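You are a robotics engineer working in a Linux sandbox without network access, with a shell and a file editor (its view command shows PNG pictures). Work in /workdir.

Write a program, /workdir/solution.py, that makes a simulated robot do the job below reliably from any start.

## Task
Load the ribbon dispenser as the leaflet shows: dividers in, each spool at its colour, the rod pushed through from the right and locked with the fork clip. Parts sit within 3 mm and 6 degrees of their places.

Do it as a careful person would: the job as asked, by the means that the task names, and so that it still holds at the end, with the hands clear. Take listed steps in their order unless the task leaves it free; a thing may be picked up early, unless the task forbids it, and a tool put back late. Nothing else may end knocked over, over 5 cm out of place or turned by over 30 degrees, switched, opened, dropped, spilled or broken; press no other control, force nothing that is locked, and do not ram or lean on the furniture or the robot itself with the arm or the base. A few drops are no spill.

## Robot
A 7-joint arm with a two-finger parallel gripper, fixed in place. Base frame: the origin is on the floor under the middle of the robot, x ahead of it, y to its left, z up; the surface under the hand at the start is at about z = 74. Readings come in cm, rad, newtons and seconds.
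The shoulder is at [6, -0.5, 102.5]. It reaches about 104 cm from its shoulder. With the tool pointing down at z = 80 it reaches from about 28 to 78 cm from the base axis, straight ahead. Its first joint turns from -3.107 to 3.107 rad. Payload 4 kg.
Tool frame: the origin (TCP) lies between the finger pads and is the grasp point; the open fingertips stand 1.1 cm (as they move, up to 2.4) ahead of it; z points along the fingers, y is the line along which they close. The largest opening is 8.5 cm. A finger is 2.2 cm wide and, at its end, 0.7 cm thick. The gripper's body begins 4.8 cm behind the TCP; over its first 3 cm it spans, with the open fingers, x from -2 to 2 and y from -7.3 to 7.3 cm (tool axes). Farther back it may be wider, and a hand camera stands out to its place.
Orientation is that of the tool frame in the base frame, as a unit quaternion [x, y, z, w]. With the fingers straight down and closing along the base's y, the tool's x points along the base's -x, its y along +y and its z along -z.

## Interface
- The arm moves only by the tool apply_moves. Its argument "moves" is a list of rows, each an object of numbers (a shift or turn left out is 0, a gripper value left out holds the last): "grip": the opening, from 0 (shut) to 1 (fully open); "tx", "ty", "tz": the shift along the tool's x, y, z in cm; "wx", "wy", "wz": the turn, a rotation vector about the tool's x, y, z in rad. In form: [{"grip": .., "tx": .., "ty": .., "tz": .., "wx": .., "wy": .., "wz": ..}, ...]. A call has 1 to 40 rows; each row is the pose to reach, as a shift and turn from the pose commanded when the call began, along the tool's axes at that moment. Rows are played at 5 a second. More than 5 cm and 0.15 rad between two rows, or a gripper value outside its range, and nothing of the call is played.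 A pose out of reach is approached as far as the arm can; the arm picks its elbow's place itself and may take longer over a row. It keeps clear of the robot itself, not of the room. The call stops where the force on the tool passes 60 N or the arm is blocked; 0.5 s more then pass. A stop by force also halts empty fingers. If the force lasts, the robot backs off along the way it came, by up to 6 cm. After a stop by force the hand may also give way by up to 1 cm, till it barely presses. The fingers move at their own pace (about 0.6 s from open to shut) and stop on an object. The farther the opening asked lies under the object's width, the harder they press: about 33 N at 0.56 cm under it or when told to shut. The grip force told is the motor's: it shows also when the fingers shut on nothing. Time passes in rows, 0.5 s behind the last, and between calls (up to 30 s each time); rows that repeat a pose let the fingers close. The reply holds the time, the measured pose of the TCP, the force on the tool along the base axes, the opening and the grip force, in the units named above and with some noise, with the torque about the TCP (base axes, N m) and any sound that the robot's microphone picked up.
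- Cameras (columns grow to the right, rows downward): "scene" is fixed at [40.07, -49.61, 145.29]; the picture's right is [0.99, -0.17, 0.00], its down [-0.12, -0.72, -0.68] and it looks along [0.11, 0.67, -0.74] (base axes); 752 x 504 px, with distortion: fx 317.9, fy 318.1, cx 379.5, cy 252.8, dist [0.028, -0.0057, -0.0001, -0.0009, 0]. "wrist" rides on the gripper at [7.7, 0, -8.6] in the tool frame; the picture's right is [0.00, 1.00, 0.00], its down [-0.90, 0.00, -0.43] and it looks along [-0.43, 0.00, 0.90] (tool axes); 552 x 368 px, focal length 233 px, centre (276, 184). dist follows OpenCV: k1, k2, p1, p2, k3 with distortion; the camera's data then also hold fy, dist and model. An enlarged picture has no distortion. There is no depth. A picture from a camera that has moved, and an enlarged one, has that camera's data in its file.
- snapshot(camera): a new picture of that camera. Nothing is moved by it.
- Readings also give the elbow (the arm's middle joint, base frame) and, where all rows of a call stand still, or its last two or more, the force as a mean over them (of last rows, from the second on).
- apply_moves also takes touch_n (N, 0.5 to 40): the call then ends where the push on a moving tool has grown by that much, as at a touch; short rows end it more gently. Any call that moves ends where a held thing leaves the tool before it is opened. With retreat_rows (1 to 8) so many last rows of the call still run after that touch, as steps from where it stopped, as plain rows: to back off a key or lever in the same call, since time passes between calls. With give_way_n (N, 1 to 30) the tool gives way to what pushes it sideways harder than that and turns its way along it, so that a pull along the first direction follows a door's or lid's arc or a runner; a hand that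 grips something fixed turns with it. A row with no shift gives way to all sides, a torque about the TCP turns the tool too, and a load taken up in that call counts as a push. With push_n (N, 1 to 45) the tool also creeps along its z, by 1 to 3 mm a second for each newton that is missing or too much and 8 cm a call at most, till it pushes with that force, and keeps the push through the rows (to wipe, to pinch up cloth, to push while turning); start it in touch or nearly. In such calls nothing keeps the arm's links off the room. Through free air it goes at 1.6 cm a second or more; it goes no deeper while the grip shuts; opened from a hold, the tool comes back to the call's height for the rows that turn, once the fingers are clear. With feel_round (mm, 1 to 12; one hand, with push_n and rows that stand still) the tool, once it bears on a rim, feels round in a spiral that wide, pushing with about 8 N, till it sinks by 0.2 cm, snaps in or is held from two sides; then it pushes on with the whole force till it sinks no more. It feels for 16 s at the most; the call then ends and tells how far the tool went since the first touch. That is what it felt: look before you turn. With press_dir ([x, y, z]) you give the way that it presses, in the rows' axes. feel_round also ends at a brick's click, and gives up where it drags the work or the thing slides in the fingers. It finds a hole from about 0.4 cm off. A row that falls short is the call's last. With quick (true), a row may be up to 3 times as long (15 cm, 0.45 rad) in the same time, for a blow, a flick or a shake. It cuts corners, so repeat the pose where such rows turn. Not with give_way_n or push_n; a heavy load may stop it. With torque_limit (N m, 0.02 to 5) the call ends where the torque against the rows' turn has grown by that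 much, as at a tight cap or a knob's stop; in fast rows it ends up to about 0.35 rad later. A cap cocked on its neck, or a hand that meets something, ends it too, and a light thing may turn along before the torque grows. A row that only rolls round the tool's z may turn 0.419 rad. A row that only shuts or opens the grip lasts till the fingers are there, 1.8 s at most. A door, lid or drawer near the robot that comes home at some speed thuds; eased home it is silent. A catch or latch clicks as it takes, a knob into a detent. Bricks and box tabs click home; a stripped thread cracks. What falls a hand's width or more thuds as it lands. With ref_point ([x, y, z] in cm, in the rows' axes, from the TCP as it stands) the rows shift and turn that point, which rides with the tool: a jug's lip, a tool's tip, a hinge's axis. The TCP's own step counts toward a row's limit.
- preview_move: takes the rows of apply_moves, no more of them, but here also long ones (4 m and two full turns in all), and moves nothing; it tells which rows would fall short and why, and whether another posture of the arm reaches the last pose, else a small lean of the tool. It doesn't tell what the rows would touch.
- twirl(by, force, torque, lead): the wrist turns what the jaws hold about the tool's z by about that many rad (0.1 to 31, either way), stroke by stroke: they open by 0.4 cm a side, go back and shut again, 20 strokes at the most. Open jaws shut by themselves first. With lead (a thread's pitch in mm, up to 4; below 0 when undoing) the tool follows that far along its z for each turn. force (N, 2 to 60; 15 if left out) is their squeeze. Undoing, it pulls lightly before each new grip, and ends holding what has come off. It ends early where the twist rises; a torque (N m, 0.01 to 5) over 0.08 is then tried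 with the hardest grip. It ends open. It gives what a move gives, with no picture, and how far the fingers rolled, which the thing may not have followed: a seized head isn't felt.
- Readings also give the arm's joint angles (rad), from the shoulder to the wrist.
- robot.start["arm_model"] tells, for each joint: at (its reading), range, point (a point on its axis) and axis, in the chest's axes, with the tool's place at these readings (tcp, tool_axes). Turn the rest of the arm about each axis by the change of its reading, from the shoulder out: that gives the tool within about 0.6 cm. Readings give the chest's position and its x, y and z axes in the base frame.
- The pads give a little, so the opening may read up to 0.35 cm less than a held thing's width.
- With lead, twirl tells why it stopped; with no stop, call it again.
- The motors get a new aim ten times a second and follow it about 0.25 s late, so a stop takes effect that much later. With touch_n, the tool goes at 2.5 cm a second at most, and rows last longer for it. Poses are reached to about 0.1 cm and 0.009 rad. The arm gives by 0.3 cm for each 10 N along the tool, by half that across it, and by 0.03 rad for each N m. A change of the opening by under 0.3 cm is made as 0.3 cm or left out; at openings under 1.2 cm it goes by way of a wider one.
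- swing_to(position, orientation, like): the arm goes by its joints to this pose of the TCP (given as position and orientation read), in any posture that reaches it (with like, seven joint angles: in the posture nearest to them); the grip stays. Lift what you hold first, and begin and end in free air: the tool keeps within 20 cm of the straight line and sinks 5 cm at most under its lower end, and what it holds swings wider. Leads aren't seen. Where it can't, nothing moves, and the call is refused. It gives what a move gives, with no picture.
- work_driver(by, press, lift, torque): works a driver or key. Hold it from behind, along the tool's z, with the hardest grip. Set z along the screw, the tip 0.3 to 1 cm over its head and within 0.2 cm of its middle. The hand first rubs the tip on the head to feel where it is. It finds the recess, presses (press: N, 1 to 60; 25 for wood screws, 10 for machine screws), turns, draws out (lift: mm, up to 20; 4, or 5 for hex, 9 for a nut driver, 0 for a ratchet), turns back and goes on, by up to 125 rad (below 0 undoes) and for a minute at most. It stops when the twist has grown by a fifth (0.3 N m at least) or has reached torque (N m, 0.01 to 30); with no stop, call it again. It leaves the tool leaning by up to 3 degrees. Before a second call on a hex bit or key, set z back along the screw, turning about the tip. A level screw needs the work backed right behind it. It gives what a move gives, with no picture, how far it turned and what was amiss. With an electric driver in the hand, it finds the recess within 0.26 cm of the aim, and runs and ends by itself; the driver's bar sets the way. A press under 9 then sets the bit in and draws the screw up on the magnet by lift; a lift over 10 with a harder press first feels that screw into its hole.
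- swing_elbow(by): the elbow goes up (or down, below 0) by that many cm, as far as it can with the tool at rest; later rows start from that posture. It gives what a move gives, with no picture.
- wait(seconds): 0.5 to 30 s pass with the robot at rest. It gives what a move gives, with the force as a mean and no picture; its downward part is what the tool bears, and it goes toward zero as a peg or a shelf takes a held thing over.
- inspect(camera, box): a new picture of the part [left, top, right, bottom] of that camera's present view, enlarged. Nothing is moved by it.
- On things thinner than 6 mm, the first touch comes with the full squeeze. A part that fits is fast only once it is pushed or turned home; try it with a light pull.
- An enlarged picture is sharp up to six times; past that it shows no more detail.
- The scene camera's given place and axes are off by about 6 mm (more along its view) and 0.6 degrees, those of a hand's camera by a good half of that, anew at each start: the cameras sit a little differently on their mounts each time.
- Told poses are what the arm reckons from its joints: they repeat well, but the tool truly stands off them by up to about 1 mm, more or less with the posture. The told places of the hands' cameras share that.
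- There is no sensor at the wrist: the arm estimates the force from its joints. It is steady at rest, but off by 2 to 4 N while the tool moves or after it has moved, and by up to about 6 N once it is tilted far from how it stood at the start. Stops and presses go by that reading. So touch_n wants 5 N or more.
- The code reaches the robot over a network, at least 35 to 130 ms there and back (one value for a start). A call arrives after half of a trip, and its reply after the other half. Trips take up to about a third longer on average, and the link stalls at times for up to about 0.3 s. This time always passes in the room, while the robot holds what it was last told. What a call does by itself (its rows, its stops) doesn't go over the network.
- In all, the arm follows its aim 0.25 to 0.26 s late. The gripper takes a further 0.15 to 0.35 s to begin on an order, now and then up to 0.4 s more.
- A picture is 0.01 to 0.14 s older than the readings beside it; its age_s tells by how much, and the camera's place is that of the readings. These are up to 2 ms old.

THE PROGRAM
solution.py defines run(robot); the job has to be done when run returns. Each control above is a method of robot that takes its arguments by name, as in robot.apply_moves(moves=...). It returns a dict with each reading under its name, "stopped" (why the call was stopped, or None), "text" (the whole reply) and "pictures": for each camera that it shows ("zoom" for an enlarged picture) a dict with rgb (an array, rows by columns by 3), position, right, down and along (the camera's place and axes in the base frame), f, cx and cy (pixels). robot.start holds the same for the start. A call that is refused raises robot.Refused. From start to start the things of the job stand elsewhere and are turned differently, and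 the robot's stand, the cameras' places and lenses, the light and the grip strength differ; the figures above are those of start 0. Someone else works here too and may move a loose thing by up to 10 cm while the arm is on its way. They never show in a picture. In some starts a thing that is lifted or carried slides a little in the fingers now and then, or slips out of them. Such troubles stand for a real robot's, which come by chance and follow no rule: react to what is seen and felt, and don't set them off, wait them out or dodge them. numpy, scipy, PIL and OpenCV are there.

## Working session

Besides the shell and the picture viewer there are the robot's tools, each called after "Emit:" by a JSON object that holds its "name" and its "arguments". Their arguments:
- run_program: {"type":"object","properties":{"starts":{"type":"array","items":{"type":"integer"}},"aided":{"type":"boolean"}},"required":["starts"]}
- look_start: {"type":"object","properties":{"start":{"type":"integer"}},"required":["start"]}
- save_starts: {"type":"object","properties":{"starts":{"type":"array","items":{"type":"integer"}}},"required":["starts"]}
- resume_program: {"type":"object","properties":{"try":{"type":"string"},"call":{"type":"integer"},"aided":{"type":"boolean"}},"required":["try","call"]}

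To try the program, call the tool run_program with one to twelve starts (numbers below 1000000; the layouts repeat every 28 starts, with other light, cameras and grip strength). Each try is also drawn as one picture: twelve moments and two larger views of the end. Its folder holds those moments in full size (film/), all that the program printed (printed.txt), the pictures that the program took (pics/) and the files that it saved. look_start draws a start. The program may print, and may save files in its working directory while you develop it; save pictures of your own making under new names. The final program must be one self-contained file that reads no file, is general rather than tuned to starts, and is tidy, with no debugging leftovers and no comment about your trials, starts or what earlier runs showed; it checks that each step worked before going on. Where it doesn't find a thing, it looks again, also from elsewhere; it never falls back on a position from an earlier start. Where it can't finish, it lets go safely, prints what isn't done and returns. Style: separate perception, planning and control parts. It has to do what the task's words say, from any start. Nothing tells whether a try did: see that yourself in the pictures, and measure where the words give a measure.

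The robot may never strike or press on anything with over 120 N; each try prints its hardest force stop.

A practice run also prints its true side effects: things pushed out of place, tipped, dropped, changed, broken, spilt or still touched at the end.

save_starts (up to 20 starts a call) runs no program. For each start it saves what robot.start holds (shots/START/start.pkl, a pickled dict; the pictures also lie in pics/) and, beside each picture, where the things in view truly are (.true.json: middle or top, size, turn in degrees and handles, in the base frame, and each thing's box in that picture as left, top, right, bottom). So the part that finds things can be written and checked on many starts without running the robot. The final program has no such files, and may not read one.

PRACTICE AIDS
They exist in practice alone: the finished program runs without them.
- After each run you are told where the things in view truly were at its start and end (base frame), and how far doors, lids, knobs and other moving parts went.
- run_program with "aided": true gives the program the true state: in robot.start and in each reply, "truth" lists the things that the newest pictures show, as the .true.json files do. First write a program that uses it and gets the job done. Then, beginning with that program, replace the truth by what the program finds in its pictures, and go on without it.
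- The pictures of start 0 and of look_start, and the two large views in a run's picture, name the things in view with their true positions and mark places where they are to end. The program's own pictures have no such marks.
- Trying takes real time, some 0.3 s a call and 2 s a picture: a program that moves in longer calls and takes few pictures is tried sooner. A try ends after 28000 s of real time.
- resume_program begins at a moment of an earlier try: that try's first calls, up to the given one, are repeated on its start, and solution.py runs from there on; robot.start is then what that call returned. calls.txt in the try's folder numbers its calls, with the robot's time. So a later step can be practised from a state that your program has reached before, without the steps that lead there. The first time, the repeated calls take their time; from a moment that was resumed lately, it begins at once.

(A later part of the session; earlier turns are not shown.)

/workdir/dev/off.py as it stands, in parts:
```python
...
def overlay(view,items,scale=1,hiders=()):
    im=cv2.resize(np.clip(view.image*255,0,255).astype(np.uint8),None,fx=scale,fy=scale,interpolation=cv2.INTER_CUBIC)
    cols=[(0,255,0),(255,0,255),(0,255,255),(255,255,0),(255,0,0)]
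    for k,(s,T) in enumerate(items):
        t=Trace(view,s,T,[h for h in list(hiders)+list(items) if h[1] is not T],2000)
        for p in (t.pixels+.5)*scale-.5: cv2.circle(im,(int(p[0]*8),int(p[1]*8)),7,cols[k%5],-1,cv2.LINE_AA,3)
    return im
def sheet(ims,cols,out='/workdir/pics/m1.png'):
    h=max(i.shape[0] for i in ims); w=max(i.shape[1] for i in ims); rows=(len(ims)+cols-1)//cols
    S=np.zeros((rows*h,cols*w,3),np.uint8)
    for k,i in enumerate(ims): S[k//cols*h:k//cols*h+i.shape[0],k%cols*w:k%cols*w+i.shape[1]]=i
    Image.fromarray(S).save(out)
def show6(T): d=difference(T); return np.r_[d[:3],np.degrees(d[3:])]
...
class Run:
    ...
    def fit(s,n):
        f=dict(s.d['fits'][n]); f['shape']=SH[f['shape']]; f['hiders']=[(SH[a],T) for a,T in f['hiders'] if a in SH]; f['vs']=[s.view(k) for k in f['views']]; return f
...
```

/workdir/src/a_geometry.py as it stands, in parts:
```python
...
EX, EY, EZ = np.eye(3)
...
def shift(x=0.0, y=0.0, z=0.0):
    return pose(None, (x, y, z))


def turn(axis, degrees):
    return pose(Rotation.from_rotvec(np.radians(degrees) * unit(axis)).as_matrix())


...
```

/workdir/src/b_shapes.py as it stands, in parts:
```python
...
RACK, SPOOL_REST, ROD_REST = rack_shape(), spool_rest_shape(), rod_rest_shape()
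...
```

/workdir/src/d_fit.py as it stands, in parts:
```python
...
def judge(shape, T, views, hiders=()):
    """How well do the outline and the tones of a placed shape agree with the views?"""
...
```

Emit:
{"name": "run_program", "arguments": {"starts": [87,102,107,108,109,84,85,88,89,110,111,97]}}

```text
start 87: the program ran to its end; ended at 446 s after 277 calls; force stops 0; side effects: none; picture: runs/029_start87/film.png
truly, at the start (base frame, cm): white ribbon dispenser middle [59.9, -4.9, 76.9], turned -86.0 degrees; red ribbon spool middle [42.1, -4.4, 77.1], turned 157.0 degrees; yellow ribbon spool middle [48.4, 10.6, 77.1], turned 157.0 degrees; green ribbon spool middle [40.1, -9.4, 77.1], turned 157.0 degrees; blue ribbon spool middle [46.3, 5.6, 77.1], turned 157.0 degrees; pink ribbon spool middle [44.2, 0.6, 77.1], turned 157.0 degrees; black divider middle [73.5, 0.7, 77.3], turned -90.0 degrees; black divider middle [73.5, -3.8, 77.3], turned -90.0 degrees; black divider middle [73.5, -8.3, 77.3], turned -90.0 degrees; black divider middle [73.6, -12.8, 77.3], turned -90.0 degrees; orange fork clip middle [67.4, 17.8, 74.5], turned 167.0 degrees; spindle rod middle [61.0, -32.5, 76.5], turned -15.0 degrees; spool rest middle [44.2, 0.6, 74.6], turned -113.0 degrees
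truly, at the end (base frame, cm): white ribbon dispenser middle [59.9, -4.7, 76.9], turned -87.0 degrees; red ribbon spool middle [59.5, 0.9, 78.0], turned 3.0 degrees; yellow ribbon spool middle [59.7, -1.9, 78.0], turned 3.0 degrees; green ribbon spool middle [59.9, -4.8, 78.0], turned 3.0 degrees; blue ribbon spool middle [60.1, -7.6, 78.0], turned -176.0 degrees; pink ribbon spool middle [60.2, -10.7, 78.0], turned -177.0 degrees; black divider middle [60.2, -9.2, 78.2], turned -87.0 degrees; black divider middle [60.0, -6.3, 78.2], turned -87.0 degrees; black divider middle [59.8, -3.5, 78.2], turned -87.0 degrees; black divider middle [59.7, -0.6, 78.2], turned -87.0 degrees; orange fork clip middle [59.4, 3.1, 78.7], turned 93.0 degrees; spindle rod middle [59.9, -5.2, 78.0], turned 3.0 degrees; divider rest middle [73.5, -3.8, 74.9], turned -90.0 degrees; leaflet middle [88.2, -9.3, 87.3], turned -90.0 degrees; spool rest middle [44.2, 0.6, 74.6], turned -113.0 degrees; rod rest middle [61.3, -31.3, 75.4], turned -106.0 degrees
The dispenser is loaded and locked.

start 102: the program ran to its end; ended at 612 s after 375 calls; force stops 0; side effects: none; picture: runs/029_start102/film.png
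truly, at the start (base frame, cm): white ribbon dispenser middle [59.2, 23.1, 76.9], turned -89.0 degrees; red ribbon spool middle [42.3, 23.7, 77.1], turned -178.0 degrees; yellow ribbon spool middle [41.8, 39.9, 77.1], turned -178.0 degrees; green ribbon spool middle [42.5, 18.3, 77.1], turned -178.0 degrees; blue ribbon spool middle [41.9, 34.5, 77.1], turned -178.0 degrees; pink ribbon spool middle [42.1, 29.1, 77.1], turned -178.0 degrees; black divider middle [72.4, 25.8, 77.3], turned -90.0 degrees; black divider middle [72.4, 21.3, 77.3], turned -90.0 degrees; black divider middle [72.4, 16.8, 77.3], turned -90.0 degrees; black divider middle [72.4, 12.3, 77.3], turned -90.0 degrees; orange fork clip middle [55.4, 41.8, 74.5], turned 58.0 degrees; spindle rod middle [52.4, 0.8, 76.5], turned 36.0 degrees; rod rest middle [51.8, 1.7, 75.4], turned -54.0 degrees; white shelf bar middle [49.8, -23.8, 74.8], turned -90.0 degrees; white shelf bar middle [57.3, -23.8, 74.8], turned -90.0 degrees; white shelf bar middle [64.8, -23.8, 74.8], turned -90.0 degrees
truly, at the end (base frame, cm): white ribbon dispenser middle [59.2, 23.1, 76.9], turned -89.0 degrees; red ribbon spool middle [59.1, 28.7, 78.0], turned -180.0 degrees; yellow ribbon spool middle [59.2, 25.9, 78.0], turned 1.0 degrees; green ribbon spool middle [59.3, 23.0, 78.0], turned -179.0 degrees; blue ribbon spool middle [59.3, 20.2, 78.0], turned 1.0 degrees; pink ribbon spool middle [59.3, 17.3, 78.0], turned 1.0 degrees; black divider middle [59.3, 18.6, 78.2], turned -89.0 degrees; black divider middle [59.2, 24.3, 78.2], turned -89.0 degrees; black divider middle [59.2, 27.2, 78.2], turned -89.0 degrees; black divider middle [59.3, 21.5, 78.2], turned -89.0 degrees; orange fork clip middle [59.2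, 30.9, 78.7], turned 91.0 degrees; spindle rod middle [59.3, 22.7, 78.0], turned 1.0 degrees; divider rest middle [72.4, 21.3, 74.9], turned -90.0 degrees; leaflet middle [89.1, 21.7, 87.3], turned -90.0 degrees; spool rest middle [42.1, 29.1, 74.6], turned -88.0 degrees; rod rest middle [51.8, 1.7, 75.4], turned -54.0 degrees
rod was not found.x2 | The dispenser is loaded and locked.

start 107: the program ran to its end; ended at 501 s after 303 calls; force stops 0; side effects: none; picture: runs/029_start107/film.png
truly, at the start (base frame, cm): white ribbon dispenser middle [62.9, 16.7, 76.9], turned -85.0 degrees; red ribbon spool middle [44.3, 22.8, 77.1], turned 154.0 degrees; yellow ribbon spool middle [51.4, 37.3, 77.1], turned 154.0 degrees; green ribbon spool middle [41.9, 18.0, 77.1], turned 154.0 degrees; blue ribbon spool middle [49.0, 32.5, 77.1], turned 154.0 degrees; pink ribbon spool middle [46.7, 27.7, 77.1], turned 154.0 degrees; black divider middle [73.6, 22.5, 77.3], turned -90.0 degrees; black divider middle [73.6, 18.0, 77.3], turned -90.0 degrees; black divider middle [73.6, 13.5, 77.3], turned -90.0 degrees; black divider middle [73.6, 9.0, 77.3], turned -90.0 degrees; orange fork clip middle [63.1, 35.5, 74.5], turned -27.0 degrees; spindle rod middle [47.6, 1.8, 76.5], turned 12.0 degrees; spool rest middle [46.7, 27.7, 74.6], turned -116.0 degrees; rod rest middle [47.4, 2.9, 75.4], turned -78.0 degrees
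truly, at the end (base frame, cm): white ribbon dispenser middle [62.9, 16.7, 76.9], turned -85.0 degrees; red ribbon spool middle [62.5, 22.2, 78.0], turned 5.0 degrees; yellow ribbon spool middle [62.6, 19.3, 78.0], turned 5.0 degrees; green ribbon spool middle [62.9, 16.5, 78.0], turned 5.0 degrees; blue ribbon spool middle [63.2, 13.6, 78.0], turned 5.0 degrees; pink ribbon spool middle [63.4, 10.9, 78.0], turned 5.0 degrees; black divider middle [63.3, 12.3, 78.2], turned -85.0 degrees; black divider middle [62.8, 17.9, 78.2], turned -85.0 degrees; black divider middle [62.6, 20.7, 78.2], turned -85.0 degrees; black divider middle [63.0, 15.1, 78.2], turned -85.0 degrees; orange fork clip middle [62.3, 24.5, 78.7], turned 95.0 degrees; spindle rod middle [62.9, 16.3, 78.0], turned 5.0 degrees; divider rest middle [73.6, 18.1, 74.9], turned -90.0 degrees; leaflet middle [88.7, 10.9, 87.3], turned -91.0 degrees; spool rest middle [46.7, 27.7, 74.6], turned -116.0 degrees; rod rest middle [47.4, 2.9, 75.4], turned -78.0 degrees
The dispenser is loaded and locked.

start 108: the program ran to its end; ended at 507 s after 296 calls; force stops 0; side effects: none; picture: runs/029_start108/film.png
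truly, at the start (base frame, cm): white ribbon dispenser middle [61.4, -2.4, 76.9], turned -98.0 degrees; red ribbon spool middle [45.7, 0.9, 77.1], turned -170.0 degrees; yellow ribbon spool middle [42.9, 16.8, 77.1], turned -170.0 degrees; green ribbon spool middle [46.7, -4.5, 77.1], turned -170.0 degrees; blue ribbon spool middle [43.8, 11.5, 77.1], turned -170.0 degrees; pink ribbon spool middle [44.8, 6.2, 77.1], turned -170.0 degrees; black divider middle [73.6, 2.5, 77.3], turned -90.0 degrees; black divider middle [73.6, -2.0, 77.3], turned -90.0 degrees; black divider middle [73.6, -6.5, 77.3], turned -90.0 degrees; black divider middle [73.6, -11.0, 77.3], turned -90.0 degrees; orange fork clip middle [64.3, 17.0, 74.5], turned 7.0 degrees; spindle rod middle [59.8, -33.0, 76.5], turned -23.0 degrees; spool rest middle [44.8, 6.2, 74.6], turned -80.0 degrees; divider rest middle [73.6, -2.0, 74.9], turned -90.0 degrees
truly, at the end (base frame, cm): white ribbon dispenser middle [61.4, -2.4, 76.9], turned -98.0 degrees; red ribbon spool middle [62.2, 2.9, 78.0], turned 172.0 degrees; yellow ribbon spool middle [61.7, 0.3, 78.0], turned 172.0 degrees; green ribbon spool middle [61.4, -2.6, 78.0], turned 172.0 degrees; blue ribbon spool middle [60.9, -5.5, 78.0], turned 171.0 degrees; pink ribbon spool middle [60.5, -8.3, 78.0], turned 171.0 degrees; black divider middle [61.2, -4.0, 78.2], turned -98.0 degrees; black divider middle [60.7, -6.9, 78.2], turned -99.0 degrees; black divider middle [62.0, 1.6, 78.2], turned -98.0 degrees; black divider middle [61.6, -1.2, 78.2], turned -98.0 degrees; orange fork clip middle [62.4, 5.2, 78.7], turned 82.0 degrees; spindle rod middle [61.3, -2.9, 78.0], turned 172.0 degrees; spool rest middle [44.8, 6.2, 74.6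], turned -80.0 degrees; divider rest middle [73.6, -2.0, 74.9], turned -90.0 degrees; leaflet middle [88.2, -7.0, 87.3], turned -90.0 degrees; rod rest middle [60.3, -32.0, 75.4], turned -112.0 degrees
The dispenser is loaded and locked.

start 109: the program ran to its end; ended at 436 s after 277 calls; force stops 0; side effects: none; picture: runs/029_start109/film.png
truly, at the start (base frame, cm): white ribbon dispenser middle [59.5, 12.8, 76.9], turned 93.0 degrees; red ribbon spool middle [43.6, 16.4, 77.1], turned 162.0 degrees; yellow ribbon spool middle [48.6, 31.9, 77.1], turned 162.0 degrees; green ribbon spool middle [42.0, 11.3, 77.1], turned 162.0 degrees; blue ribbon spool middle [46.9, 26.7, 77.1], turned 162.0 degrees; pink ribbon spool middle [45.3, 21.6, 77.1], turned 162.0 degrees; black divider middle [70.7, 18.9, 77.3], turned -88.0 degrees; black divider middle [70.9, 14.4, 77.3], turned -88.0 degrees; black divider middle [71.1, 9.9, 77.3], turned -88.0 degrees; black divider middle [71.3, 5.4, 77.3], turned -88.0 degrees; orange fork clip middle [69.1, 36.0, 74.5], turned -102.0 degrees; spindle rod middle [49.8, -9.3, 76.5], turned 7.0 degrees; white shelf bar middle [49.8, -33.8, 74.8], turned -90.0 degrees; rod rest middle [49.8, -8.2, 75.4], turned -83.0 degrees; white shelf bar middle [57.3, -33.8, 74.8], turned -90.0 degrees; white shelf bar middle [64.8, -33.8, 74.8], turned -90.0 degrees
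truly, at the end (base frame, cm): white ribbon dispenser middle [59.5, 12.7, 76.9], turned 93.0 degrees; red ribbon spool middle [59.7, 7.1, 78.0], turned -177.0 degrees; yellow ribbon spool middle [59.6, 10.0, 78.0], turned 3.0 degrees; green ribbon spool middle [59.5, 12.9, 78.0], turned -177.0 degrees; blue ribbon spool middle [59.4, 15.7, 78.0], turned -177.0 degrees; pink ribbon spool middle [59.2, 18.6, 78.0], turned -177.0 degrees; black divider middle [59.6, 11.5, 78.2], turned -87.0 degrees; black divider middle [59.7, 8.6, 78.2], turned -87.0 degrees; black divider middle [59.2, 17.2, 78.2], turned -87.0 degrees; black divider middle [59.4, 14.4, 78.2], turned -87.0 degrees; orange fork clip middle [59.9, 5.0, 78.7], turned 93.0 degrees; spindle rod middle [59.5, 13.1, 78.0], turned 3.0 degrees; divider rest middle [70.9, 14.4, 74.9], turned -88.0 degrees; rod rest middle [49.7, -8.2, 75.4], turned -83.0 degrees; leaflet middle [88.2, 13.0, 87.3], turned -90.0 degrees; spool rest middle [45.3, 21.6, 74.6], turned -108.0 degrees
The dispenser is loaded and locked.

start 84: the program ran to its end; ended at 510 s after 326 calls; force stops 0; side effects: none; picture: runs/029_start84/film.png
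truly, at the start (base frame, cm): white ribbon dispenser middle [65.8, -8.4, 76.9], turned -86.0 degrees; red ribbon spool middle [51.3, 0.6, 77.1], turned 164.0 degrees; yellow ribbon spool middle [55.7, 16.1, 77.1], turned 164.0 degrees; green ribbon spool middle [49.9, -4.6, 77.1], turned 164.0 degrees; blue ribbon spool middle [54.3, 10.9, 77.1], turned 164.0 degrees; pink ribbon spool middle [52.8, 5.8, 77.1], turned 164.0 degrees; black divider middle [78.2, -1.5, 77.3], turned -92.0 degrees; black divider middle [78.0, -6.0, 77.3], turned -92.0 degrees; black divider middle [77.9, -10.5, 77.3], turned -92.0 degrees; black divider middle [77.8, -15.0, 77.3], turned -92.0 degrees; orange fork clip middle [64.7, 13.1, 74.5], turned -145.0 degrees; spindle rod middle [45.3, -20.0, 76.5], turned -32.0 degrees; spool rest middle [52.8, 5.8, 74.6], turned -106.0 degrees; rod rest middle [46.0, -19.1, 75.4], turned -122.0 degrees; divider rest middle [78.0, -6.0, 74.9], turned -92.0 degrees
truly, at the end (base frame, cm): white ribbon dispenser middle [65.8, -8.4, 76.9], turned -86.0 degrees; red ribbon spool middle [65.4, -2.8, 78.0], turned -176.0 degrees; yellow ribbon spool middle [65.6, -5.6, 78.0], turned -176.0 degrees; green ribbon spool middle [65.8, -8.5, 78.0], turned -176.0 degrees; blue ribbon spool middle [66.0, -11.3, 78.0], turned 3.0 degrees; pink ribbon spool middle [66.2, -14.2, 78.0], turned 3.0 degrees; black divider middle [65.8, -7.2, 78.2], turned -86.0 degrees; black divider middle [66.1, -12.9, 78.2], turned -86.0 degrees; black divider middle [66.0, -10.0, 78.2], turned -86.0 degrees; black divider middle [65.6, -4.3, 78.2], turned -86.0 degrees; orange fork clip middle [65.4, -0.6, 78.7], turned 94.0 degrees; spindle rod middle [65.9, -8.9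, 78.0], turned 4.0 degrees; spool rest middle [52.8, 5.8, 74.6], turned -106.0 degrees; divider rest middle [78.0, -6.0, 74.9], turned -92.0 degrees; rod rest middle [45.9, -19.1, 75.4], turned -122.0 degrees; leaflet middle [93.2, -7.0, 87.3], turned -90.0 degrees
The dispenser is loaded and locked.

start 85: the program ran to its end; ended at 437 s after 277 calls; force stops 0; side effects: none; picture: runs/029_start85/film.png
truly, at the start (base frame, cm): white ribbon dispenser middle [61.6, -5.9, 76.9], turned -94.0 degrees; red ribbon spool middle [46.4, 1.4, 77.1], turned -169.0 degrees; yellow ribbon spool middle [43.2, 17.3, 77.1], turned -169.0 degrees; green ribbon spool middle [47.4, -3.9, 77.1], turned -169.0 degrees; blue ribbon spool middle [44.3, 12.0, 77.1], turned -169.0 degrees; pink ribbon spool middle [45.3, 6.7, 77.1], turned -169.0 degrees; black divider middle [73.6, 2.5, 77.3], turned -90.0 degrees; black divider middle [73.6, -2.0, 77.3], turned -90.0 degrees; black divider middle [73.6, -6.5, 77.3], turned -90.0 degrees; black divider middle [73.6, -11.0, 77.3], turned -90.0 degrees; orange fork clip middle [67.7, 13.4, 74.5], turned 175.0 degrees; spindle rod middle [44.5, -21.1, 76.5], turned -10.0 degrees; spool rest middle [45.3, 6.7, 74.6], turned -79.0 degrees; rod rest middle [44.7, -20.1, 75.4], turned -100.0 degrees; divider rest middle [73.6, -2.0, 74.9], turned -90.0 degrees
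truly, at the end (base frame, cm): white ribbon dispenser middle [61.6, -5.9, 76.9], turned -94.0 degrees; red ribbon spool middle [62.0, -0.4, 78.0], turned -4.0 degrees; yellow ribbon spool middle [61.8, -3.2, 78.0], turned -4.0 degrees; green ribbon spool middle [61.5, -6.2, 78.0], turned 176.0 degrees; blue ribbon spool middle [61.5, -8.9, 78.0], turned 176.0 degrees; pink ribbon spool middle [61.2, -11.7, 78.0], turned -4.0 degrees; black divider middle [61.7, -4.8, 78.2], turned -94.0 degrees; black divider middle [61.3, -10.4, 78.2], turned -94.0 degrees; black divider middle [62.0, -1.9, 78.2], turned -94.0 degrees; black divider middle [61.5, -7.6, 78.2], turned -94.0 degrees; orange fork clip middle [62.2, 1.8, 78.7], turned 86.0 degrees; spindle rod middle [61.6, -6.4, 78.0], turned -4.0 degrees; divider rest middle [73.6, -2.0, 74.9], turned -90.0 degrees; leaflet middle [88.2, -7.0, 87.3], turned -90.0 degrees; spool rest middle [45.3, 6.7, 74.6], turned -79.0 degrees; rod rest middle [44.7, -20.1, 75.4], turned -100.0 degrees
The dispenser is loaded and locked.

start 88: the program ran to its end; ended at 437 s after 277 calls; force stops 0; side effects: none; picture: runs/029_start88/film.png
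truly, at the start (base frame, cm): white ribbon dispenser middle [59.8, -17.5, 76.9], turned -93.0 degrees; red ribbon spool middle [50.2, -4.2, 77.1], turned -177.0 degrees; yellow ribbon spool middle [49.3, 11.9, 77.1], turned -177.0 degrees; green ribbon spool middle [50.5, -9.6, 77.1], turned -177.0 degrees; blue ribbon spool middle [49.6, 6.6, 77.1], turned -177.0 degrees; pink ribbon spool middle [49.9, 1.2, 77.1], turned -177.0 degrees; black divider middle [73.6, -7.5, 77.3], turned -90.0 degrees; black divider middle [73.6, -12.0, 77.3], turned -90.0 degrees; black divider middle [73.6, -16.5, 77.3], turned -90.0 degrees; black divider middle [73.6, -21.0, 77.3], turned -90.0 degrees; orange fork clip middle [65.5, -0.8, 74.5], turned 115.0 degrees; spindle rod middle [48.0, -29.5, 76.5], turned -11.0 degrees; spool rest middle [49.9, 1.2, 74.6], turned -87.0 degrees; rod rest middle [48.3, -28.4, 75.4], turned -101.0 degrees; divider rest middle [73.6, -12.0, 74.9], turned -90.0 degrees; leaflet middle [88.2, -17.0, 87.3], turned -90.0 degrees
truly, at the end (base frame, cm): white ribbon dispenser middle [59.8, -17.5, 76.9], turned -93.0 degrees; red ribbon spool middle [60.1, -11.9, 78.0], turned -3.0 degrees; yellow ribbon spool middle [60.0, -14.7, 78.0], turned 177.0 degrees; green ribbon spool middle [59.8, -17.6, 78.0], turned 177.0 degrees; blue ribbon spool middle [59.7, -20.5, 78.0], turned 177.0 degrees; pink ribbon spool middle [59.6, -23.4, 78.0], turned 177.0 degrees; black divider middle [59.7, -19.2, 78.2], turned -93.0 degrees; black divider middle [59.6, -22.0, 78.2], turned -93.0 degrees; black divider middle [59.9, -16.3, 78.2], turned -93.0 degrees; black divider middle [60.0, -13.4, 78.2], turned -93.0 degrees; orange fork clip middle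 [60.2, -9.7, 78.7], turned 87.0 degrees; spindle rod middle [59.7, -17.9, 78.0], turned -3.0 degrees; divider rest middle [73.6, -12.0, 74.9], turned -90.0 degrees; leaflet middle [88.2, -17.0, 87.3], turned -90.0 degrees; rod rest middle [48.1, -28.4, 75.4], turned -101.0 degrees; spool rest middle [49.9, 1.2, 74.6], turned -87.0 degrees
The dispenser is loaded and locked.

start 89: the program ran to its end; ended at 476 s after 284 calls; force stops 0; side effects: none; picture: runs/029_start89/film.png
truly, at the start (base frame, cm): white ribbon dispenser middle [61.6, -8.4, 76.9], turned -90.0 degrees; red ribbon spool middle [49.4, 4.8, 77.1], turned -164.0 degrees; yellow ribbon spool middle [44.9, 20.3, 77.1], turned -164.0 degrees; green ribbon spool middle [50.9, -0.4, 77.1], turned -164.0 degrees; blue ribbon spool middle [46.4, 15.1, 77.1], turned -164.0 degrees; pink ribbon spool middle [47.9, 9.9, 77.1], turned -164.0 degrees; black divider middle [72.9, 6.7, 77.3], turned -88.0 degrees; black divider middle [73.0, 2.2, 77.3], turned -88.0 degrees; black divider middle [73.1, -2.3, 77.3], turned -88.0 degrees; black divider middle [73.3, -6.8, 77.3], turned -88.0 degrees; orange fork clip middle [68.6, 13.9, 74.8], turned -36.0 degrees; spindle rod middle [46.9, -17.0, 76.5], turned 38.0 degrees; spool rest middle [47.9, 9.9, 74.6], turned -74.0 degrees; rod rest middle [46.3, -16.1, 75.4], turned -52.0 degrees; divider rest middle [73.0, 2.2, 74.9], turned -88.0 degrees
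truly, at the end (base frame, cm): white ribbon dispenser middle [61.5, -8.4, 76.9], turned -90.0 degrees; red ribbon spool middle [61.5, -2.9, 78.0], turned 0.0 degrees; yellow ribbon spool middle [61.5, -5.6, 78.0], turned -180.0 degrees; green ribbon spool middle [61.6, -8.6, 78.0], turned 180.0 degrees; blue ribbon spool middle [61.6, -11.6, 78.0], turned -180.0 degrees; pink ribbon spool middle [61.7, -14.3, 78.0], turned -180.0 degrees; black divider middle [61.6, -10.1, 78.2], turned -90.0 degrees; black divider middle [61.6, -7.2, 78.2], turned -90.0 degrees; black divider middle [61.6, -4.3, 78.2], turned -90.0 degrees; black divider middle [61.5, -12.9, 78.2], turned -90.0 degrees; orange fork clip middle [61.4, -0.7, 78.7], turned -90.0 degrees; spindle rod middle [61.5, -8.9, 78.0], turned 0.0 degrees; spool rest middle [47.9, 9.9, 74.6], turned -74.0 degrees; divider rest middle [73.0, 2.2, 74.9], turned -88.0 degrees; rod rest middle [46.3, -16.1, 75.4], turned -52.0 degrees; leaflet middle [88.8, -5.9, 87.3], turned -91.0 degrees
The dispenser is loaded and locked.

start 110: the program ran to its end; ended at 457 s after 277 calls; force stops 0; side effects: none; picture: runs/029_start110/film.png
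truly, at the start (base frame, cm): white ribbon dispenser middle [62.4, 10.1, 76.9], turned -85.0 degrees; red ribbon spool middle [44.8, 7.4, 77.1], turned -173.0 degrees; yellow ribbon spool middle [42.7, 23.5, 77.1], turned -173.0 degrees; green ribbon spool middle [45.5, 2.0, 77.1], turned -173.0 degrees; blue ribbon spool middle [43.4, 18.1, 77.1], turned -173.0 degrees; pink ribbon spool middle [44.1, 12.7, 77.1], turned -173.0 degrees; black divider middle [73.6, 12.5, 77.3], turned -90.0 degrees; black divider middle [73.6, 8.0, 77.3], turned -90.0 degrees; black divider middle [73.6, 3.5, 77.3], turned -90.0 degrees; black divider middle [73.6, -1.0, 77.3], turned -90.0 degrees; orange fork clip middle [72.8, 21.6, 75.4], turned -30.0 degrees; spindle rod middle [53.1, -13.8, 76.5], turned -16.0 degrees; spool rest middle [44.1, 12.7, 74.6], turned -83.0 degrees
truly, at the end (base frame, cm): white ribbon dispenser middle [62.4, 10.1, 76.9], turned -85.0 degrees; red ribbon spool middle [62.0, 15.6, 78.0], turned -175.0 degrees; yellow ribbon spool middle [62.2, 12.7, 78.0], turned -175.0 degrees; green ribbon spool middle [62.4, 9.8, 78.0], turned -175.0 degrees; blue ribbon spool middle [62.6, 7.1, 78.0], turned -175.0 degrees; pink ribbon spool middle [62.9, 4.2, 78.0], turned -176.0 degrees; black divider middle [62.8, 5.6, 78.2], turned -85.0 degrees; black divider middle [62.0, 14.1, 78.2], turned -85.0 degrees; black divider middle [62.3, 11.3, 78.2], turned -85.0 degrees; black divider middle [62.5, 8.5, 78.2], turned -85.0 degrees; orange fork clip middle [61.8, 17.9, 78.7], turned 95.0 degrees; spindle rod middle [62.4, 9.7, 78.0], turned 5.0 degrees; divider rest middle [73.6, 8.0, 74.9], turned -90.0 degrees; leaflet middle [88.6, 4.3, 87.3],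 turned -90.0 degrees; spool rest middle [44.1, 12.7, 74.6], turned -83.0 degrees; rod rest middle [53.4, -12.7, 75.4], turned -106.0 degrees
The dispenser is loaded and locked.

start 111: the program ran to its end; ended at 490 s after 295 calls; force stops 0; side effects: none; picture: runs/029_start111/film.png
truly, at the start (base frame, cm): white ribbon dispenser middle [64.9, 5.2, 76.9], turned -96.0 degrees; red ribbon spool middle [51.0, 8.5, 77.1], turned -160.0 degrees; yellow ribbon spool middle [45.5, 23.8, 77.1], turned -160.0 degrees; green ribbon spool middle [52.8, 3.5, 77.1], turned -160.0 degrees; blue ribbon spool middle [47.4, 18.7, 77.1], turned -160.0 degrees; pink ribbon spool middle [49.2, 13.6, 77.1], turned -160.0 degrees; black divider middle [78.3, 9.4, 77.3], turned -93.0 degrees; black divider middle [78.0, 4.9, 77.3], turned -93.0 degrees; black divider middle [77.8, 0.4, 77.3], turned -93.0 degrees; black divider middle [77.6, -4.1, 77.3], turned -93.0 degrees; orange fork clip middle [72.7, 15.8, 74.7], turned -3.0 degrees; spindle rod middle [45.1, -12.6, 76.5], turned -18.0 degrees; rod rest middle [45.5, -11.5, 75.4], turned -108.0 degrees; spool rest middle [49.2, 13.6, 74.6], turned -70.0 degrees
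truly, at the end (base frame, cm): white ribbon dispenser middle [64.9, 5.2, 76.9], turned -96.0 degrees; red ribbon spool middle [65.4, 10.8, 78.0], turned 174.0 degrees; yellow ribbon spool middle [65.1, 7.8, 78.0], turned -6.0 degrees; green ribbon spool middle [64.8, 5.1, 78.0], turned -6.0 degrees; blue ribbon spool middle [64.5, 2.3, 78.0], turned -6.0 degrees; pink ribbon spool middle [64.2, -0.7, 78.0], turned -7.0 degrees; black divider middle [64.7, 3.6, 78.2], turned -96.0 degrees; black divider middle [65.3, 9.2, 78.2], turned -96.0 degrees; black divider middle [65.0, 6.4, 78.2], turned -96.0 degrees; black divider middle [64.5, 0.7, 78.2], turned -96.0 degrees; orange fork clip middle [65.7, 12.9, 78.7], turned 84.0 degrees; spindle rod middle [64.8, 4.8, 78.0], turned -6.0 degrees; divider rest middle [78.0, 4.9, 74.9], turned -93.0 degrees; leaflet middle [93.2, 3.0, 87.3], turned -90.0 degrees; spool rest middle [49.2, 13.6, 74.6], turned -70.0 degrees; rod rest middle [45.5, -11.5, 75.4], turned -108.0 degrees
The dispenser is loaded and locked.

start 97: the program ran to its end; ended at 463 s after 285 calls; force stops 0; side effects: none; picture: runs/029_start97/film.png
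truly, at the start (base frame, cm): white ribbon dispenser middle [60.6, 1.9, 76.9], turned -92.0 degrees; red ribbon spool middle [48.4, 11.4, 77.1], turned -178.0 degrees; yellow ribbon spool middle [47.7, 27.5, 77.1], turned -178.0 degrees; green ribbon spool middle [48.6, 6.0, 77.1], turned -178.0 degrees; blue ribbon spool middle [47.9, 22.1, 77.1], turned -178.0 degrees; pink ribbon spool middle [48.2, 16.7, 77.1], turned -178.0 degrees; black divider middle [72.0, 12.9, 77.3], turned -91.0 degrees; black divider middle [71.9, 8.4, 77.3], turned -91.0 degrees; black divider middle [71.8, 3.9, 77.3], turned -91.0 degrees; black divider middle [71.7, -0.6, 77.3], turned -91.0 degrees; orange fork clip middle [72.4, 27.7, 74.5], turned -155.0 degrees; spindle rod middle [48.6, -11.0, 76.5], turned -5.0 degrees; rod rest middle [48.8, -9.9, 75.4], turned -95.0 degrees; spool rest middle [48.2, 16.7, 74.6], turned -88.0 degrees; divider rest middle [71.9, 8.4, 74.9], turned -91.0 degrees; white shelf bar middle [49.8, -43.8, 74.8], turned -90.0 degrees
truly, at the end (base frame, cm): white ribbon dispenser middle [60.6, 1.9, 76.9], turned -92.0 degrees; red ribbon spool middle [60.7, 7.5, 78.0], turned -2.0 degrees; yellow ribbon spool middle [60.6, 4.7, 78.0], turned -2.0 degrees; green ribbon spool middle [60.5, 1.8, 78.0], turned 178.0 degrees; blue ribbon spool middle [60.4, -1.0, 78.0], turned 178.0 degrees; pink ribbon spool middle [60.3, -4.0, 78.0], turned 178.0 degrees; black divider middle [60.5, 0.3, 78.2], turned -92.0 degrees; black divider middle [60.6, 3.1, 78.2], turned -92.0 degrees; black divider middle [60.5, -2.6, 78.2], turned -92.0 degrees; black divider middle [60.7, 6.0, 78.2], turned -92.0 degrees; orange fork clip middle [60.8, 9.7, 78.7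], turned 88.0 degrees; spindle rod middle [60.5, 1.4, 78.0], turned -2.0 degrees; divider rest middle [71.9, 8.4, 74.9], turned -91.0 degrees; leaflet middle [88.7, 2.2, 87.3], turned -91.0 degrees; spool rest middle [48.2, 16.7, 74.6], turned -88.0 degrees; rod rest middle [48.8, -9.9, 75.4], turned -96.0 degrees
The dispenser is loaded and locked.
```

```bash
cd /workdir && grep -nE "SETBACK|take_stock|rod|swing" runs/029_start102/log.txt | head -70; grep -hE -A8 "^put .* clip" runs/029_start*/log.txt | grep -E "let_go|measure clip \[[0-9]+\] d" | awk 'NR%1==0' | grep -E "let_go" | head -30
```

```text
1:take_stock @1 t1 
2:   swing @2
6:   find_fixture rod_rest #15 [64.69 -21.64 74.01 | 0.0 0.0 -0.7] e0.31 t0.29 s1.00
32:   find_loose rod #87 [56.11 19.28 84.72 | -1.2 7.3 -178.3] e0.21 t0.07 s1.00
33:   find_loose rod #101 [50.38 4.93 76.91 | -0.1 3.5 -144.6] e0.50 t0.44 s1.00
34:   find_loose rod #108 [50.39 5.65 76.98 | -0.8 5.0 -151.6] e0.44 t0.57 s1.00
186:SETBACK @235 the rod was not found
187:take_stock @236 t376 
191:   find_fixture rod_rest #241 [57.24 -21.95 73.99 | 0.0 0.0 -2.0] e0.30 t0.26 s1.00
198:   find_loose rod #268 [69.43 26.04 75.21 | -4.3 0.4 1.4] e0.14 t0.30 s0.94
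199:   find_loose rod #282 [49.20 3.80 72.94 | -1.5 3.5 -136.7] e0.37 t0.40 s1.00
200:   find_loose rod #289 [49.51 3.91 73.44 | 1.7 -2.9 -137.0] e0.38 t0.39 s1.00
202:SETBACK @268 the rod was not found
203:take_stock @269 t435 
207:   find_fixture rod_rest #313 [52.23 1.18 74.00 | 0.0 0.0 36.1] e0.63 t0.96 s1.00
214:   fit#320 look_over rod_rest [110, 111] d [0.00 0.04 -0.04 | 0.0 0.0 0.1] e0.57 t0.87 s1.00
215:   find_seated rod #323 [56.86 -5.26 76.44 | -0.2 -0.1 36.2] e0.73 t0.87 s1.00
216:   fit#324 look_over rod_rest [110, 111] d [-0.00 0.00 -0.04 | 0.0 0.0 -0.0] e0.60 t0.97 s0.72
218:pick @293 t469 rod
219:   fit#333 measure rod [114, 115] d [0.02 0.02 0.00 | -0.1 -0.0 0.0] e0.68 t0.90 s1.00
220:   fit#334 measure rod [115] d [0.01 -0.00 0.01 | -0.0 0.0 0.0] e0.75 t0.92 s1.00
222:   fit#335 measure rod [114, 115, 116] d [-0.01 -0.00 0.01 | -0.0 -0.0 0.0] e0.65 t0.92 s1.00
223:   fit#336 measure rod [116] d [-0.02 -0.06 0.07 | 0.0 -0.0 -0.0] e0.60 t0.97 s1.00
224:   fit#337 measure_held rod [117] d [-0.01 -0.01 0.18 | -0.1 -0.6 -0.5] e0.81 t1.00 s1.00
225:   fit#338 fit_held_rod rod [117] d [-0.01 -0.00 0.01 | -0.0 -0.0 0.0] e0.81 t1.00 s1.00
226:   fit#339 fit_held_rod rod [117] d [-0.00 0.00 0.00 | -0.0 -0.0 0.0] e0.81 t1.00 s1.00
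227:put @304 t487 rod
228:   fit#340 measure_held rod [118, 119] d [0.21 0.03 -0.38 | -0.0 0.7 0.2] e0.66 t0.97 s0.50
229:   fit#341 fit_held_rod rod [118, 119] d [0.01 0.00 -0.02 | -0.0 0.0 0.0] e0.66 t0.97 s0.50
230:   fit#342 fit_held_rod rod [118, 119] d [0.01 0.00 -0.01 | -0.0 0.0 0.0] e0.66 t0.97 s0.50
235:   fit#345 measure rod [120, 121] d [0.02 0.27 -0.03 | 0.1 -0.0 -0.0] e0.68 t0.92 s0.80
236:   fit#346 measure rod [121] d [0.00 0.01 -0.06 | 0.0 -0.0 -0.0] e0.66 t0.87 s0.61
let_go @337 t558 lean 4 left [0.06 0.01 -0.01 | 0.6 -0.0 0.3]
let_go @369 t605 lean 44 left [-0.07 -0.19 0.07 | -8.3 0.2 0.2]
let_go @274 t457 lean 5 left [-0.03 -0.04 -0.01 | 0.4 0.1 -0.3]
let_go @297 t493 lean 45 left [0.01 -0.22 0.11 | -6.0 -0.0 0.1]
let_go @267 t454 lean 11 left [0.01 -0.09 -0.03 | 0.3 0.2 -0.1]
let_go @290 t500 lean 44 left [-0.04 0.13 0.16 | 8.2 0.5 0.3]
let_go @271 t430 lean 47 left [0.00 0.16 0.12 | 9.9 -0.0 -0.1]
let_go @271 t450 lean 48 left [-0.06 0.06 0.10 | -3.9 0.1 0.4]
let_go @266 t447 lean 3 left [-0.06 -0.18 -0.04 | -0.0 0.1 -0.3]
let_go @289 t483 lean 45 left [0.02 -0.15 0.10 | -7.1 -0.1 -0.0]
let_go @296 t463 lean 36 left [-0.06 -0.70 0.02 | 0.2 -0.0 0.1]
let_go @319 t502 lean 41 left [0.04 -0.02 -0.00 | 4.2 0.0 0.1]
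let_go @271 t430 lean 45 left [-0.03 -0.14 0.10 | -8.1 -0.1 -0.0]
let_go @271 t439 lean 48 left [-0.03 -0.11 0.06 | -3.9 -0.0 0.1]
let_go @271 t431 lean 47 left [-0.08 -0.26 0.14 | -7.5 -0.1 -0.0]
let_go @278 t468 lean 53 left [-0.03 0.13 0.12 | 8.7 -0.0 -0.1]
let_go @279 t456 lean 39 left [0.06 -0.27 0.08 | -6.5 -0.0 0.4]
```

```bash
cd /workdir && cat dev/off.py | head -70; sed -n 1,12p runs/029_start102/log.txt; ls runs/029_start102/pics | head -8
```

```text
"""offline helpers"""
import glob,json,sys,time,pickle,os
sys.path.insert(0,'/workdir')
exec(''.join(open(f).read() for f in sorted(glob.glob('/workdir/src/*.py'))))
from PIL import Image
np.set_printoptions(precision=2,suppress=True,linewidth=160)
def load(png,width=8.5,gains=None,mount=CAMERA_MOUNT,tool=None):
    j=json.load(open(png[:-4]+'.json')); rgb=np.array(Image.open(png).convert('RGB'))
    cam=pose(Rotation.from_matrix(np.c_[j['right'],j['down'],j['along']]).as_matrix(),j['position'])
    if gains is None: gains=wood_gains(rgb)
    v=View((rgb*gains/255).astype(np.float32),j['f'],(j['cx']-.5,j['cy']-.5),cam@inv(CAMERA_MOUNT) if tool is None else tool,width,mount); v.gains=gains
    return v
def overlay(view,items,scale=1,hiders=()):
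    im=cv2.resize(np.clip(view.image*255,0,255).astype(np.uint8),None,fx=scale,fy=scale,interpolation=cv2.INTER_CUBIC)
    cols=[(0,255,0),(255,0,255),(0,255,255),(255,255,0),(255,0,0)]
    for k,(s,T) in enumerate(items):
        t=Trace(view,s,T,[h for h in list(hiders)+list(items) if h[1] is not T],2000)
        for p in (t.pixels+.5)*scale-.5: cv2.circle(im,(int(p[0]*8),int(p[1]*8)),7,cols[k%5],-1,cv2.LINE_AA,3)
    return im
def sheet(ims,cols,out='/workdir/pics/m1.png'):
    h=max(i.shape[0] for i in ims); w=max(i.shape[1] for i in ims); rows=(len(ims)+cols-1)//cols
    S=np.zeros((rows*h,cols*w,3),np.uint8)
    for k,i in enumerate(ims): S[k//cols*h:k//cols*h+i.shape[0],k%cols*w:k%cols*w+i.shape[1]]=i
    Image.fromarray(S).save(out)
def show6(T): d=difference(T); return np.r_[d[:3],np.degrees(d[3:])]
def tone_picture(v):
    pal=dict(wood=(120,90,40),white=(255,255,255),grey=(110,130,150),black=(0,0,0),red=(255,0,0),orange=(255,140,0),yellow=(255,255,0),green=(0,200,0),blue=(0,0,255),pink=(255,130,220))
    L=np.stack([v.tone(t)*(1.05 if t=='black' else 1) for t in pal]+[np.full(v.image.shape[:2],0.4)]); return np.array(list(pal.values())+[(0,255,255)],np.uint8)[L.argmax(0)]
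SH=dict(dispenser=DISPENSER,divider=DIVIDER,rod=ROD,clip=CLIP,rack=RACK,spool_rest=SPOOL_REST,rod_rest=ROD_REST,**SPOOLS)
class Run:
    def __init__(s,name):
        s.dir=glob.glob(f'/workdir/runs/{name}*')[0]; s.d=pickle.load(open(s.dir+'/dev.pkl','rb'))
        s.files=[f for f in sorted(glob.glob(s.dir+'/pics/*.png'),key=lambda f:int(os.path.basename(f).split('_')[0])) if not os.path.basename(f).startswith('000_')]
        s.files=s.files[-len(s.d['views']):] if len(s.files)>len(s.d['views']) else s.files
    def view(s,k,mount=None):
        m=s.d['views'][k]; return load(s.files[k],m['width'],m['gains'],m['mount'] if mount is None else mount,m['tool'])
    def fit(s,n):
        f=dict(s.d['fits'][n]); f['shape']=SH[f['shape']]; f['hiders']=[(SH[a],T) for a,T in f['hiders'] if a in SH]; f['vs']=[s.view(k) for k in f['views']]; return f
    def show(s,n,scale=1,both=False):
        f=s.fit(n); return [overlay(v,[(f['shape'],f['pose'])]+([(f['shape'],f['T'])] if both else []),scale,f['hiders']) for v in f['vs']]
    def refit(s,n,slack=None):
        f=s.fit(n); return fit_shape(f['shape'],f['T'],f['vs'],f['slack'] if slack is None else slack,f['hiders'],f['frame'])
def scene_of(S):
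    sc=Scene()
    for t,p in zip(sc.fixtures+[sc.leaflet]+sc.parts,S['poses']): t.pose=p
    if S['leaf'] is not None: sc.leaflet.shape=Shape([Solid(S['leaf'][:4],S['leaf'][4:],'print')],step=2.0)
    sc.bay_colours=S['colours']; sc.bare_spots=S['bare'].astype(float)
    if S['in_hand'] is not None: sc.in_hand=sc.parts[S['in_hand']]
    return sc
def state(R,call): return [s for s in R.d['states'] if s['call']==call][-1]
take_stock @1 t1 
   swing @2
   find_fixture dispenser #3 [59.46 22.88 73.91 | 0.0 0.0 0.4] e0.68 t0.81 s1.00
   find_fixture rack #7 [72.45 21.25 73.93 | 0.0 0.0 -0.2] e0.61 t0.88 s0.81
   find_fixture spool_rest #11 [42.49 29.28 73.99 | 0.0 0.0 1.6] e0.47 t0.43 s0.93
   find_fixture rod_rest #15 [64.69 -21.64 74.01 | 0.0 0.0 -0.7] e0.31 t0.29 s1.00
   fit#16 calibrate dispenser [2, 3, 4, 5, 6] d [-0.09 0.28 -0.14 | 0.0 0.0 0.0] e0.54 t0.76 s1.00
   fit#17 calibrate dispenser [2, 3, 4, 5, 6] d [0.10 -0.27 -0.15 | 0.0 0.0 -0.0] e0.46 t0.73 s1.00
   fit#18 calibrate_mount dispenser [2] d [-0.29 -0.26 -0.34 | 0.3 -0.1 0.3] e0.76 t0.68 s1.00
   fit#19 calibrate_mount dispenser [3] d [0.02 0.02 -0.23 | -0.0 0.1 0.1] e0.82 t0.83 s1.00
   fit#20 calibrate_mount dispenser [4] d [0.16 -0.17 -0.25 | -0.3 0.0 0.1] e0.87 t0.78 s1.00
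   fit#21 calibrate_mount dispenser [5] d [-0.00 0.00 -0.23 | -0.3 -0.3 0.1] e0.80 t0.84 s1.00
000_scene.json
000_scene.png
000_wrist.json
000_wrist.png
004_wrist.json
004_wrist.png
006_wrist.json
006_wrist.png
```

```bash
cd /workdir && cat > /tmp/t.py <<'E'
exec(open('/workdir/dev/off.py').read())
R=Run('029_start102')
T=shift(52.23,1.18,74)@turn(EZ,36.1)
for n in list(range(12,16))+list(range(238,242))+list(range(310,314)):
    f=R.d['fits'][n]; print(n,f['shape'],f['views'],show6(f['T']),None if f['pose'] is None else show6(f['pose']),np.round(f['q'],2))
ims=[]
for n in (15,241):
    f=R.fit(n)
    for v in f['vs']: ims.append(overlay(v,[(ROD_REST,T)],1))
    print(judge(ROD_REST,T,f['vs'],f['hiders']))
sheet(ims,2)
E
python3 /tmp/t.py
```

```text
12 rod_rest [0, 1] [ 57.34 -22.03  74.     0.     0.     0.  ] [ 57.6  -21.61  74.     0.     0.    -0.43] [0.25 0.22 1.  ]
13 rod_rest [0, 1] [ 64.92 -21.69  74.     0.     0.     0.  ] [ 64.69 -21.64  74.01   0.     0.    -0.69] [0.31 0.29 1.  ]
14 rod_rest [0, 1] [ 49.77 -24.04  74.     0.     0.     0.  ] [ 49.9  -23.93  74.     0.     0.    -0.05] [0.27 0.34 0.9 ]
15 rod_rest [0, 1] [ 57.33 -24.08  74.     0.     0.     0.  ] [ 57.59 -23.49  74.     0.     0.    -0.25] [0.23 0.24 1.  ]
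238 rod_rest [86, 87] [ 49.8  -21.91  74.     0.     0.     0.  ] [ 49.87 -21.99  74.     0.     0.    -0.96] [0.26 0.21 1.  ]
239 rod_rest [86, 87] [ 57.34 -24.15  74.     0.     0.     0.  ] [ 57.59 -24.28  74.01   0.     0.     0.71] [0.24 0.28 1.  ]
240 rod_rest [86, 87] [ 57.37 -21.8   74.     0.     0.     0.  ] [ 57.24 -21.95  73.99   0.     0.    -2.02] [0.3  0.26 1.  ]
241 rod_rest [86, 87] [ 64.88 -24.06  74.     0.     0.     0.  ] [ 64.72 -24.21  74.02   0.     0.    -0.12] [0.3  0.37 1.  ]
310 rod_rest [102, 103] [ 57.29 -24.96  74.     0.     0.     0.  ] [ 57.52 -24.85  74.     0.     0.     0.05] [0.3  0.35 0.69]
311 rod_rest [102, 103] [ 64.85 -22.64  74.     0.     0.     0.  ] [ 64.61 -22.48  74.     0.     0.     0.3 ] [0.29 0.31 0.7 ]
312 rod_rest [102, 103] [ 49.88 -24.74  74.     0.     0.     0.  ] [ 49.81 -24.89  74.     0.     0.     0.53] [0.32 0.37 0.7 ]
313 rod_rest [102, 103] [52.08  1.4  74.    0.    0.   35.  ] [52.23  1.18 74.    0.    0.   36.13] [0.63 0.96 1.  ]
Fit(pose=array([[ 0.81, -0.59,  0.  , 52.23],
       [ 0.59,  0.81,  0.  ,  1.18],
       [ 0.  ,  0.  ,  1.  , 74.  ],
       [ 0.  ,  0.  ,  0.  ,  1.  ]]), edges=0.4537574753415692, tones=0.9278726643186014, seen=np.float64(0.9634642233064611))
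Fit(pose=array([[ 0.81, -0.59,  0.  , 52.23],
       [ 0.59,  0.81,  0.  ,  1.18],
       [ 0.  ,  0.  ,  1.  , 74.  ],
       [ 0.  ,  0.  ,  0.  ,  1.  ]]), edges=0.6163308077396894, tones=0.9285638103743339, seen=np.float64(0.8726583177941543))
```

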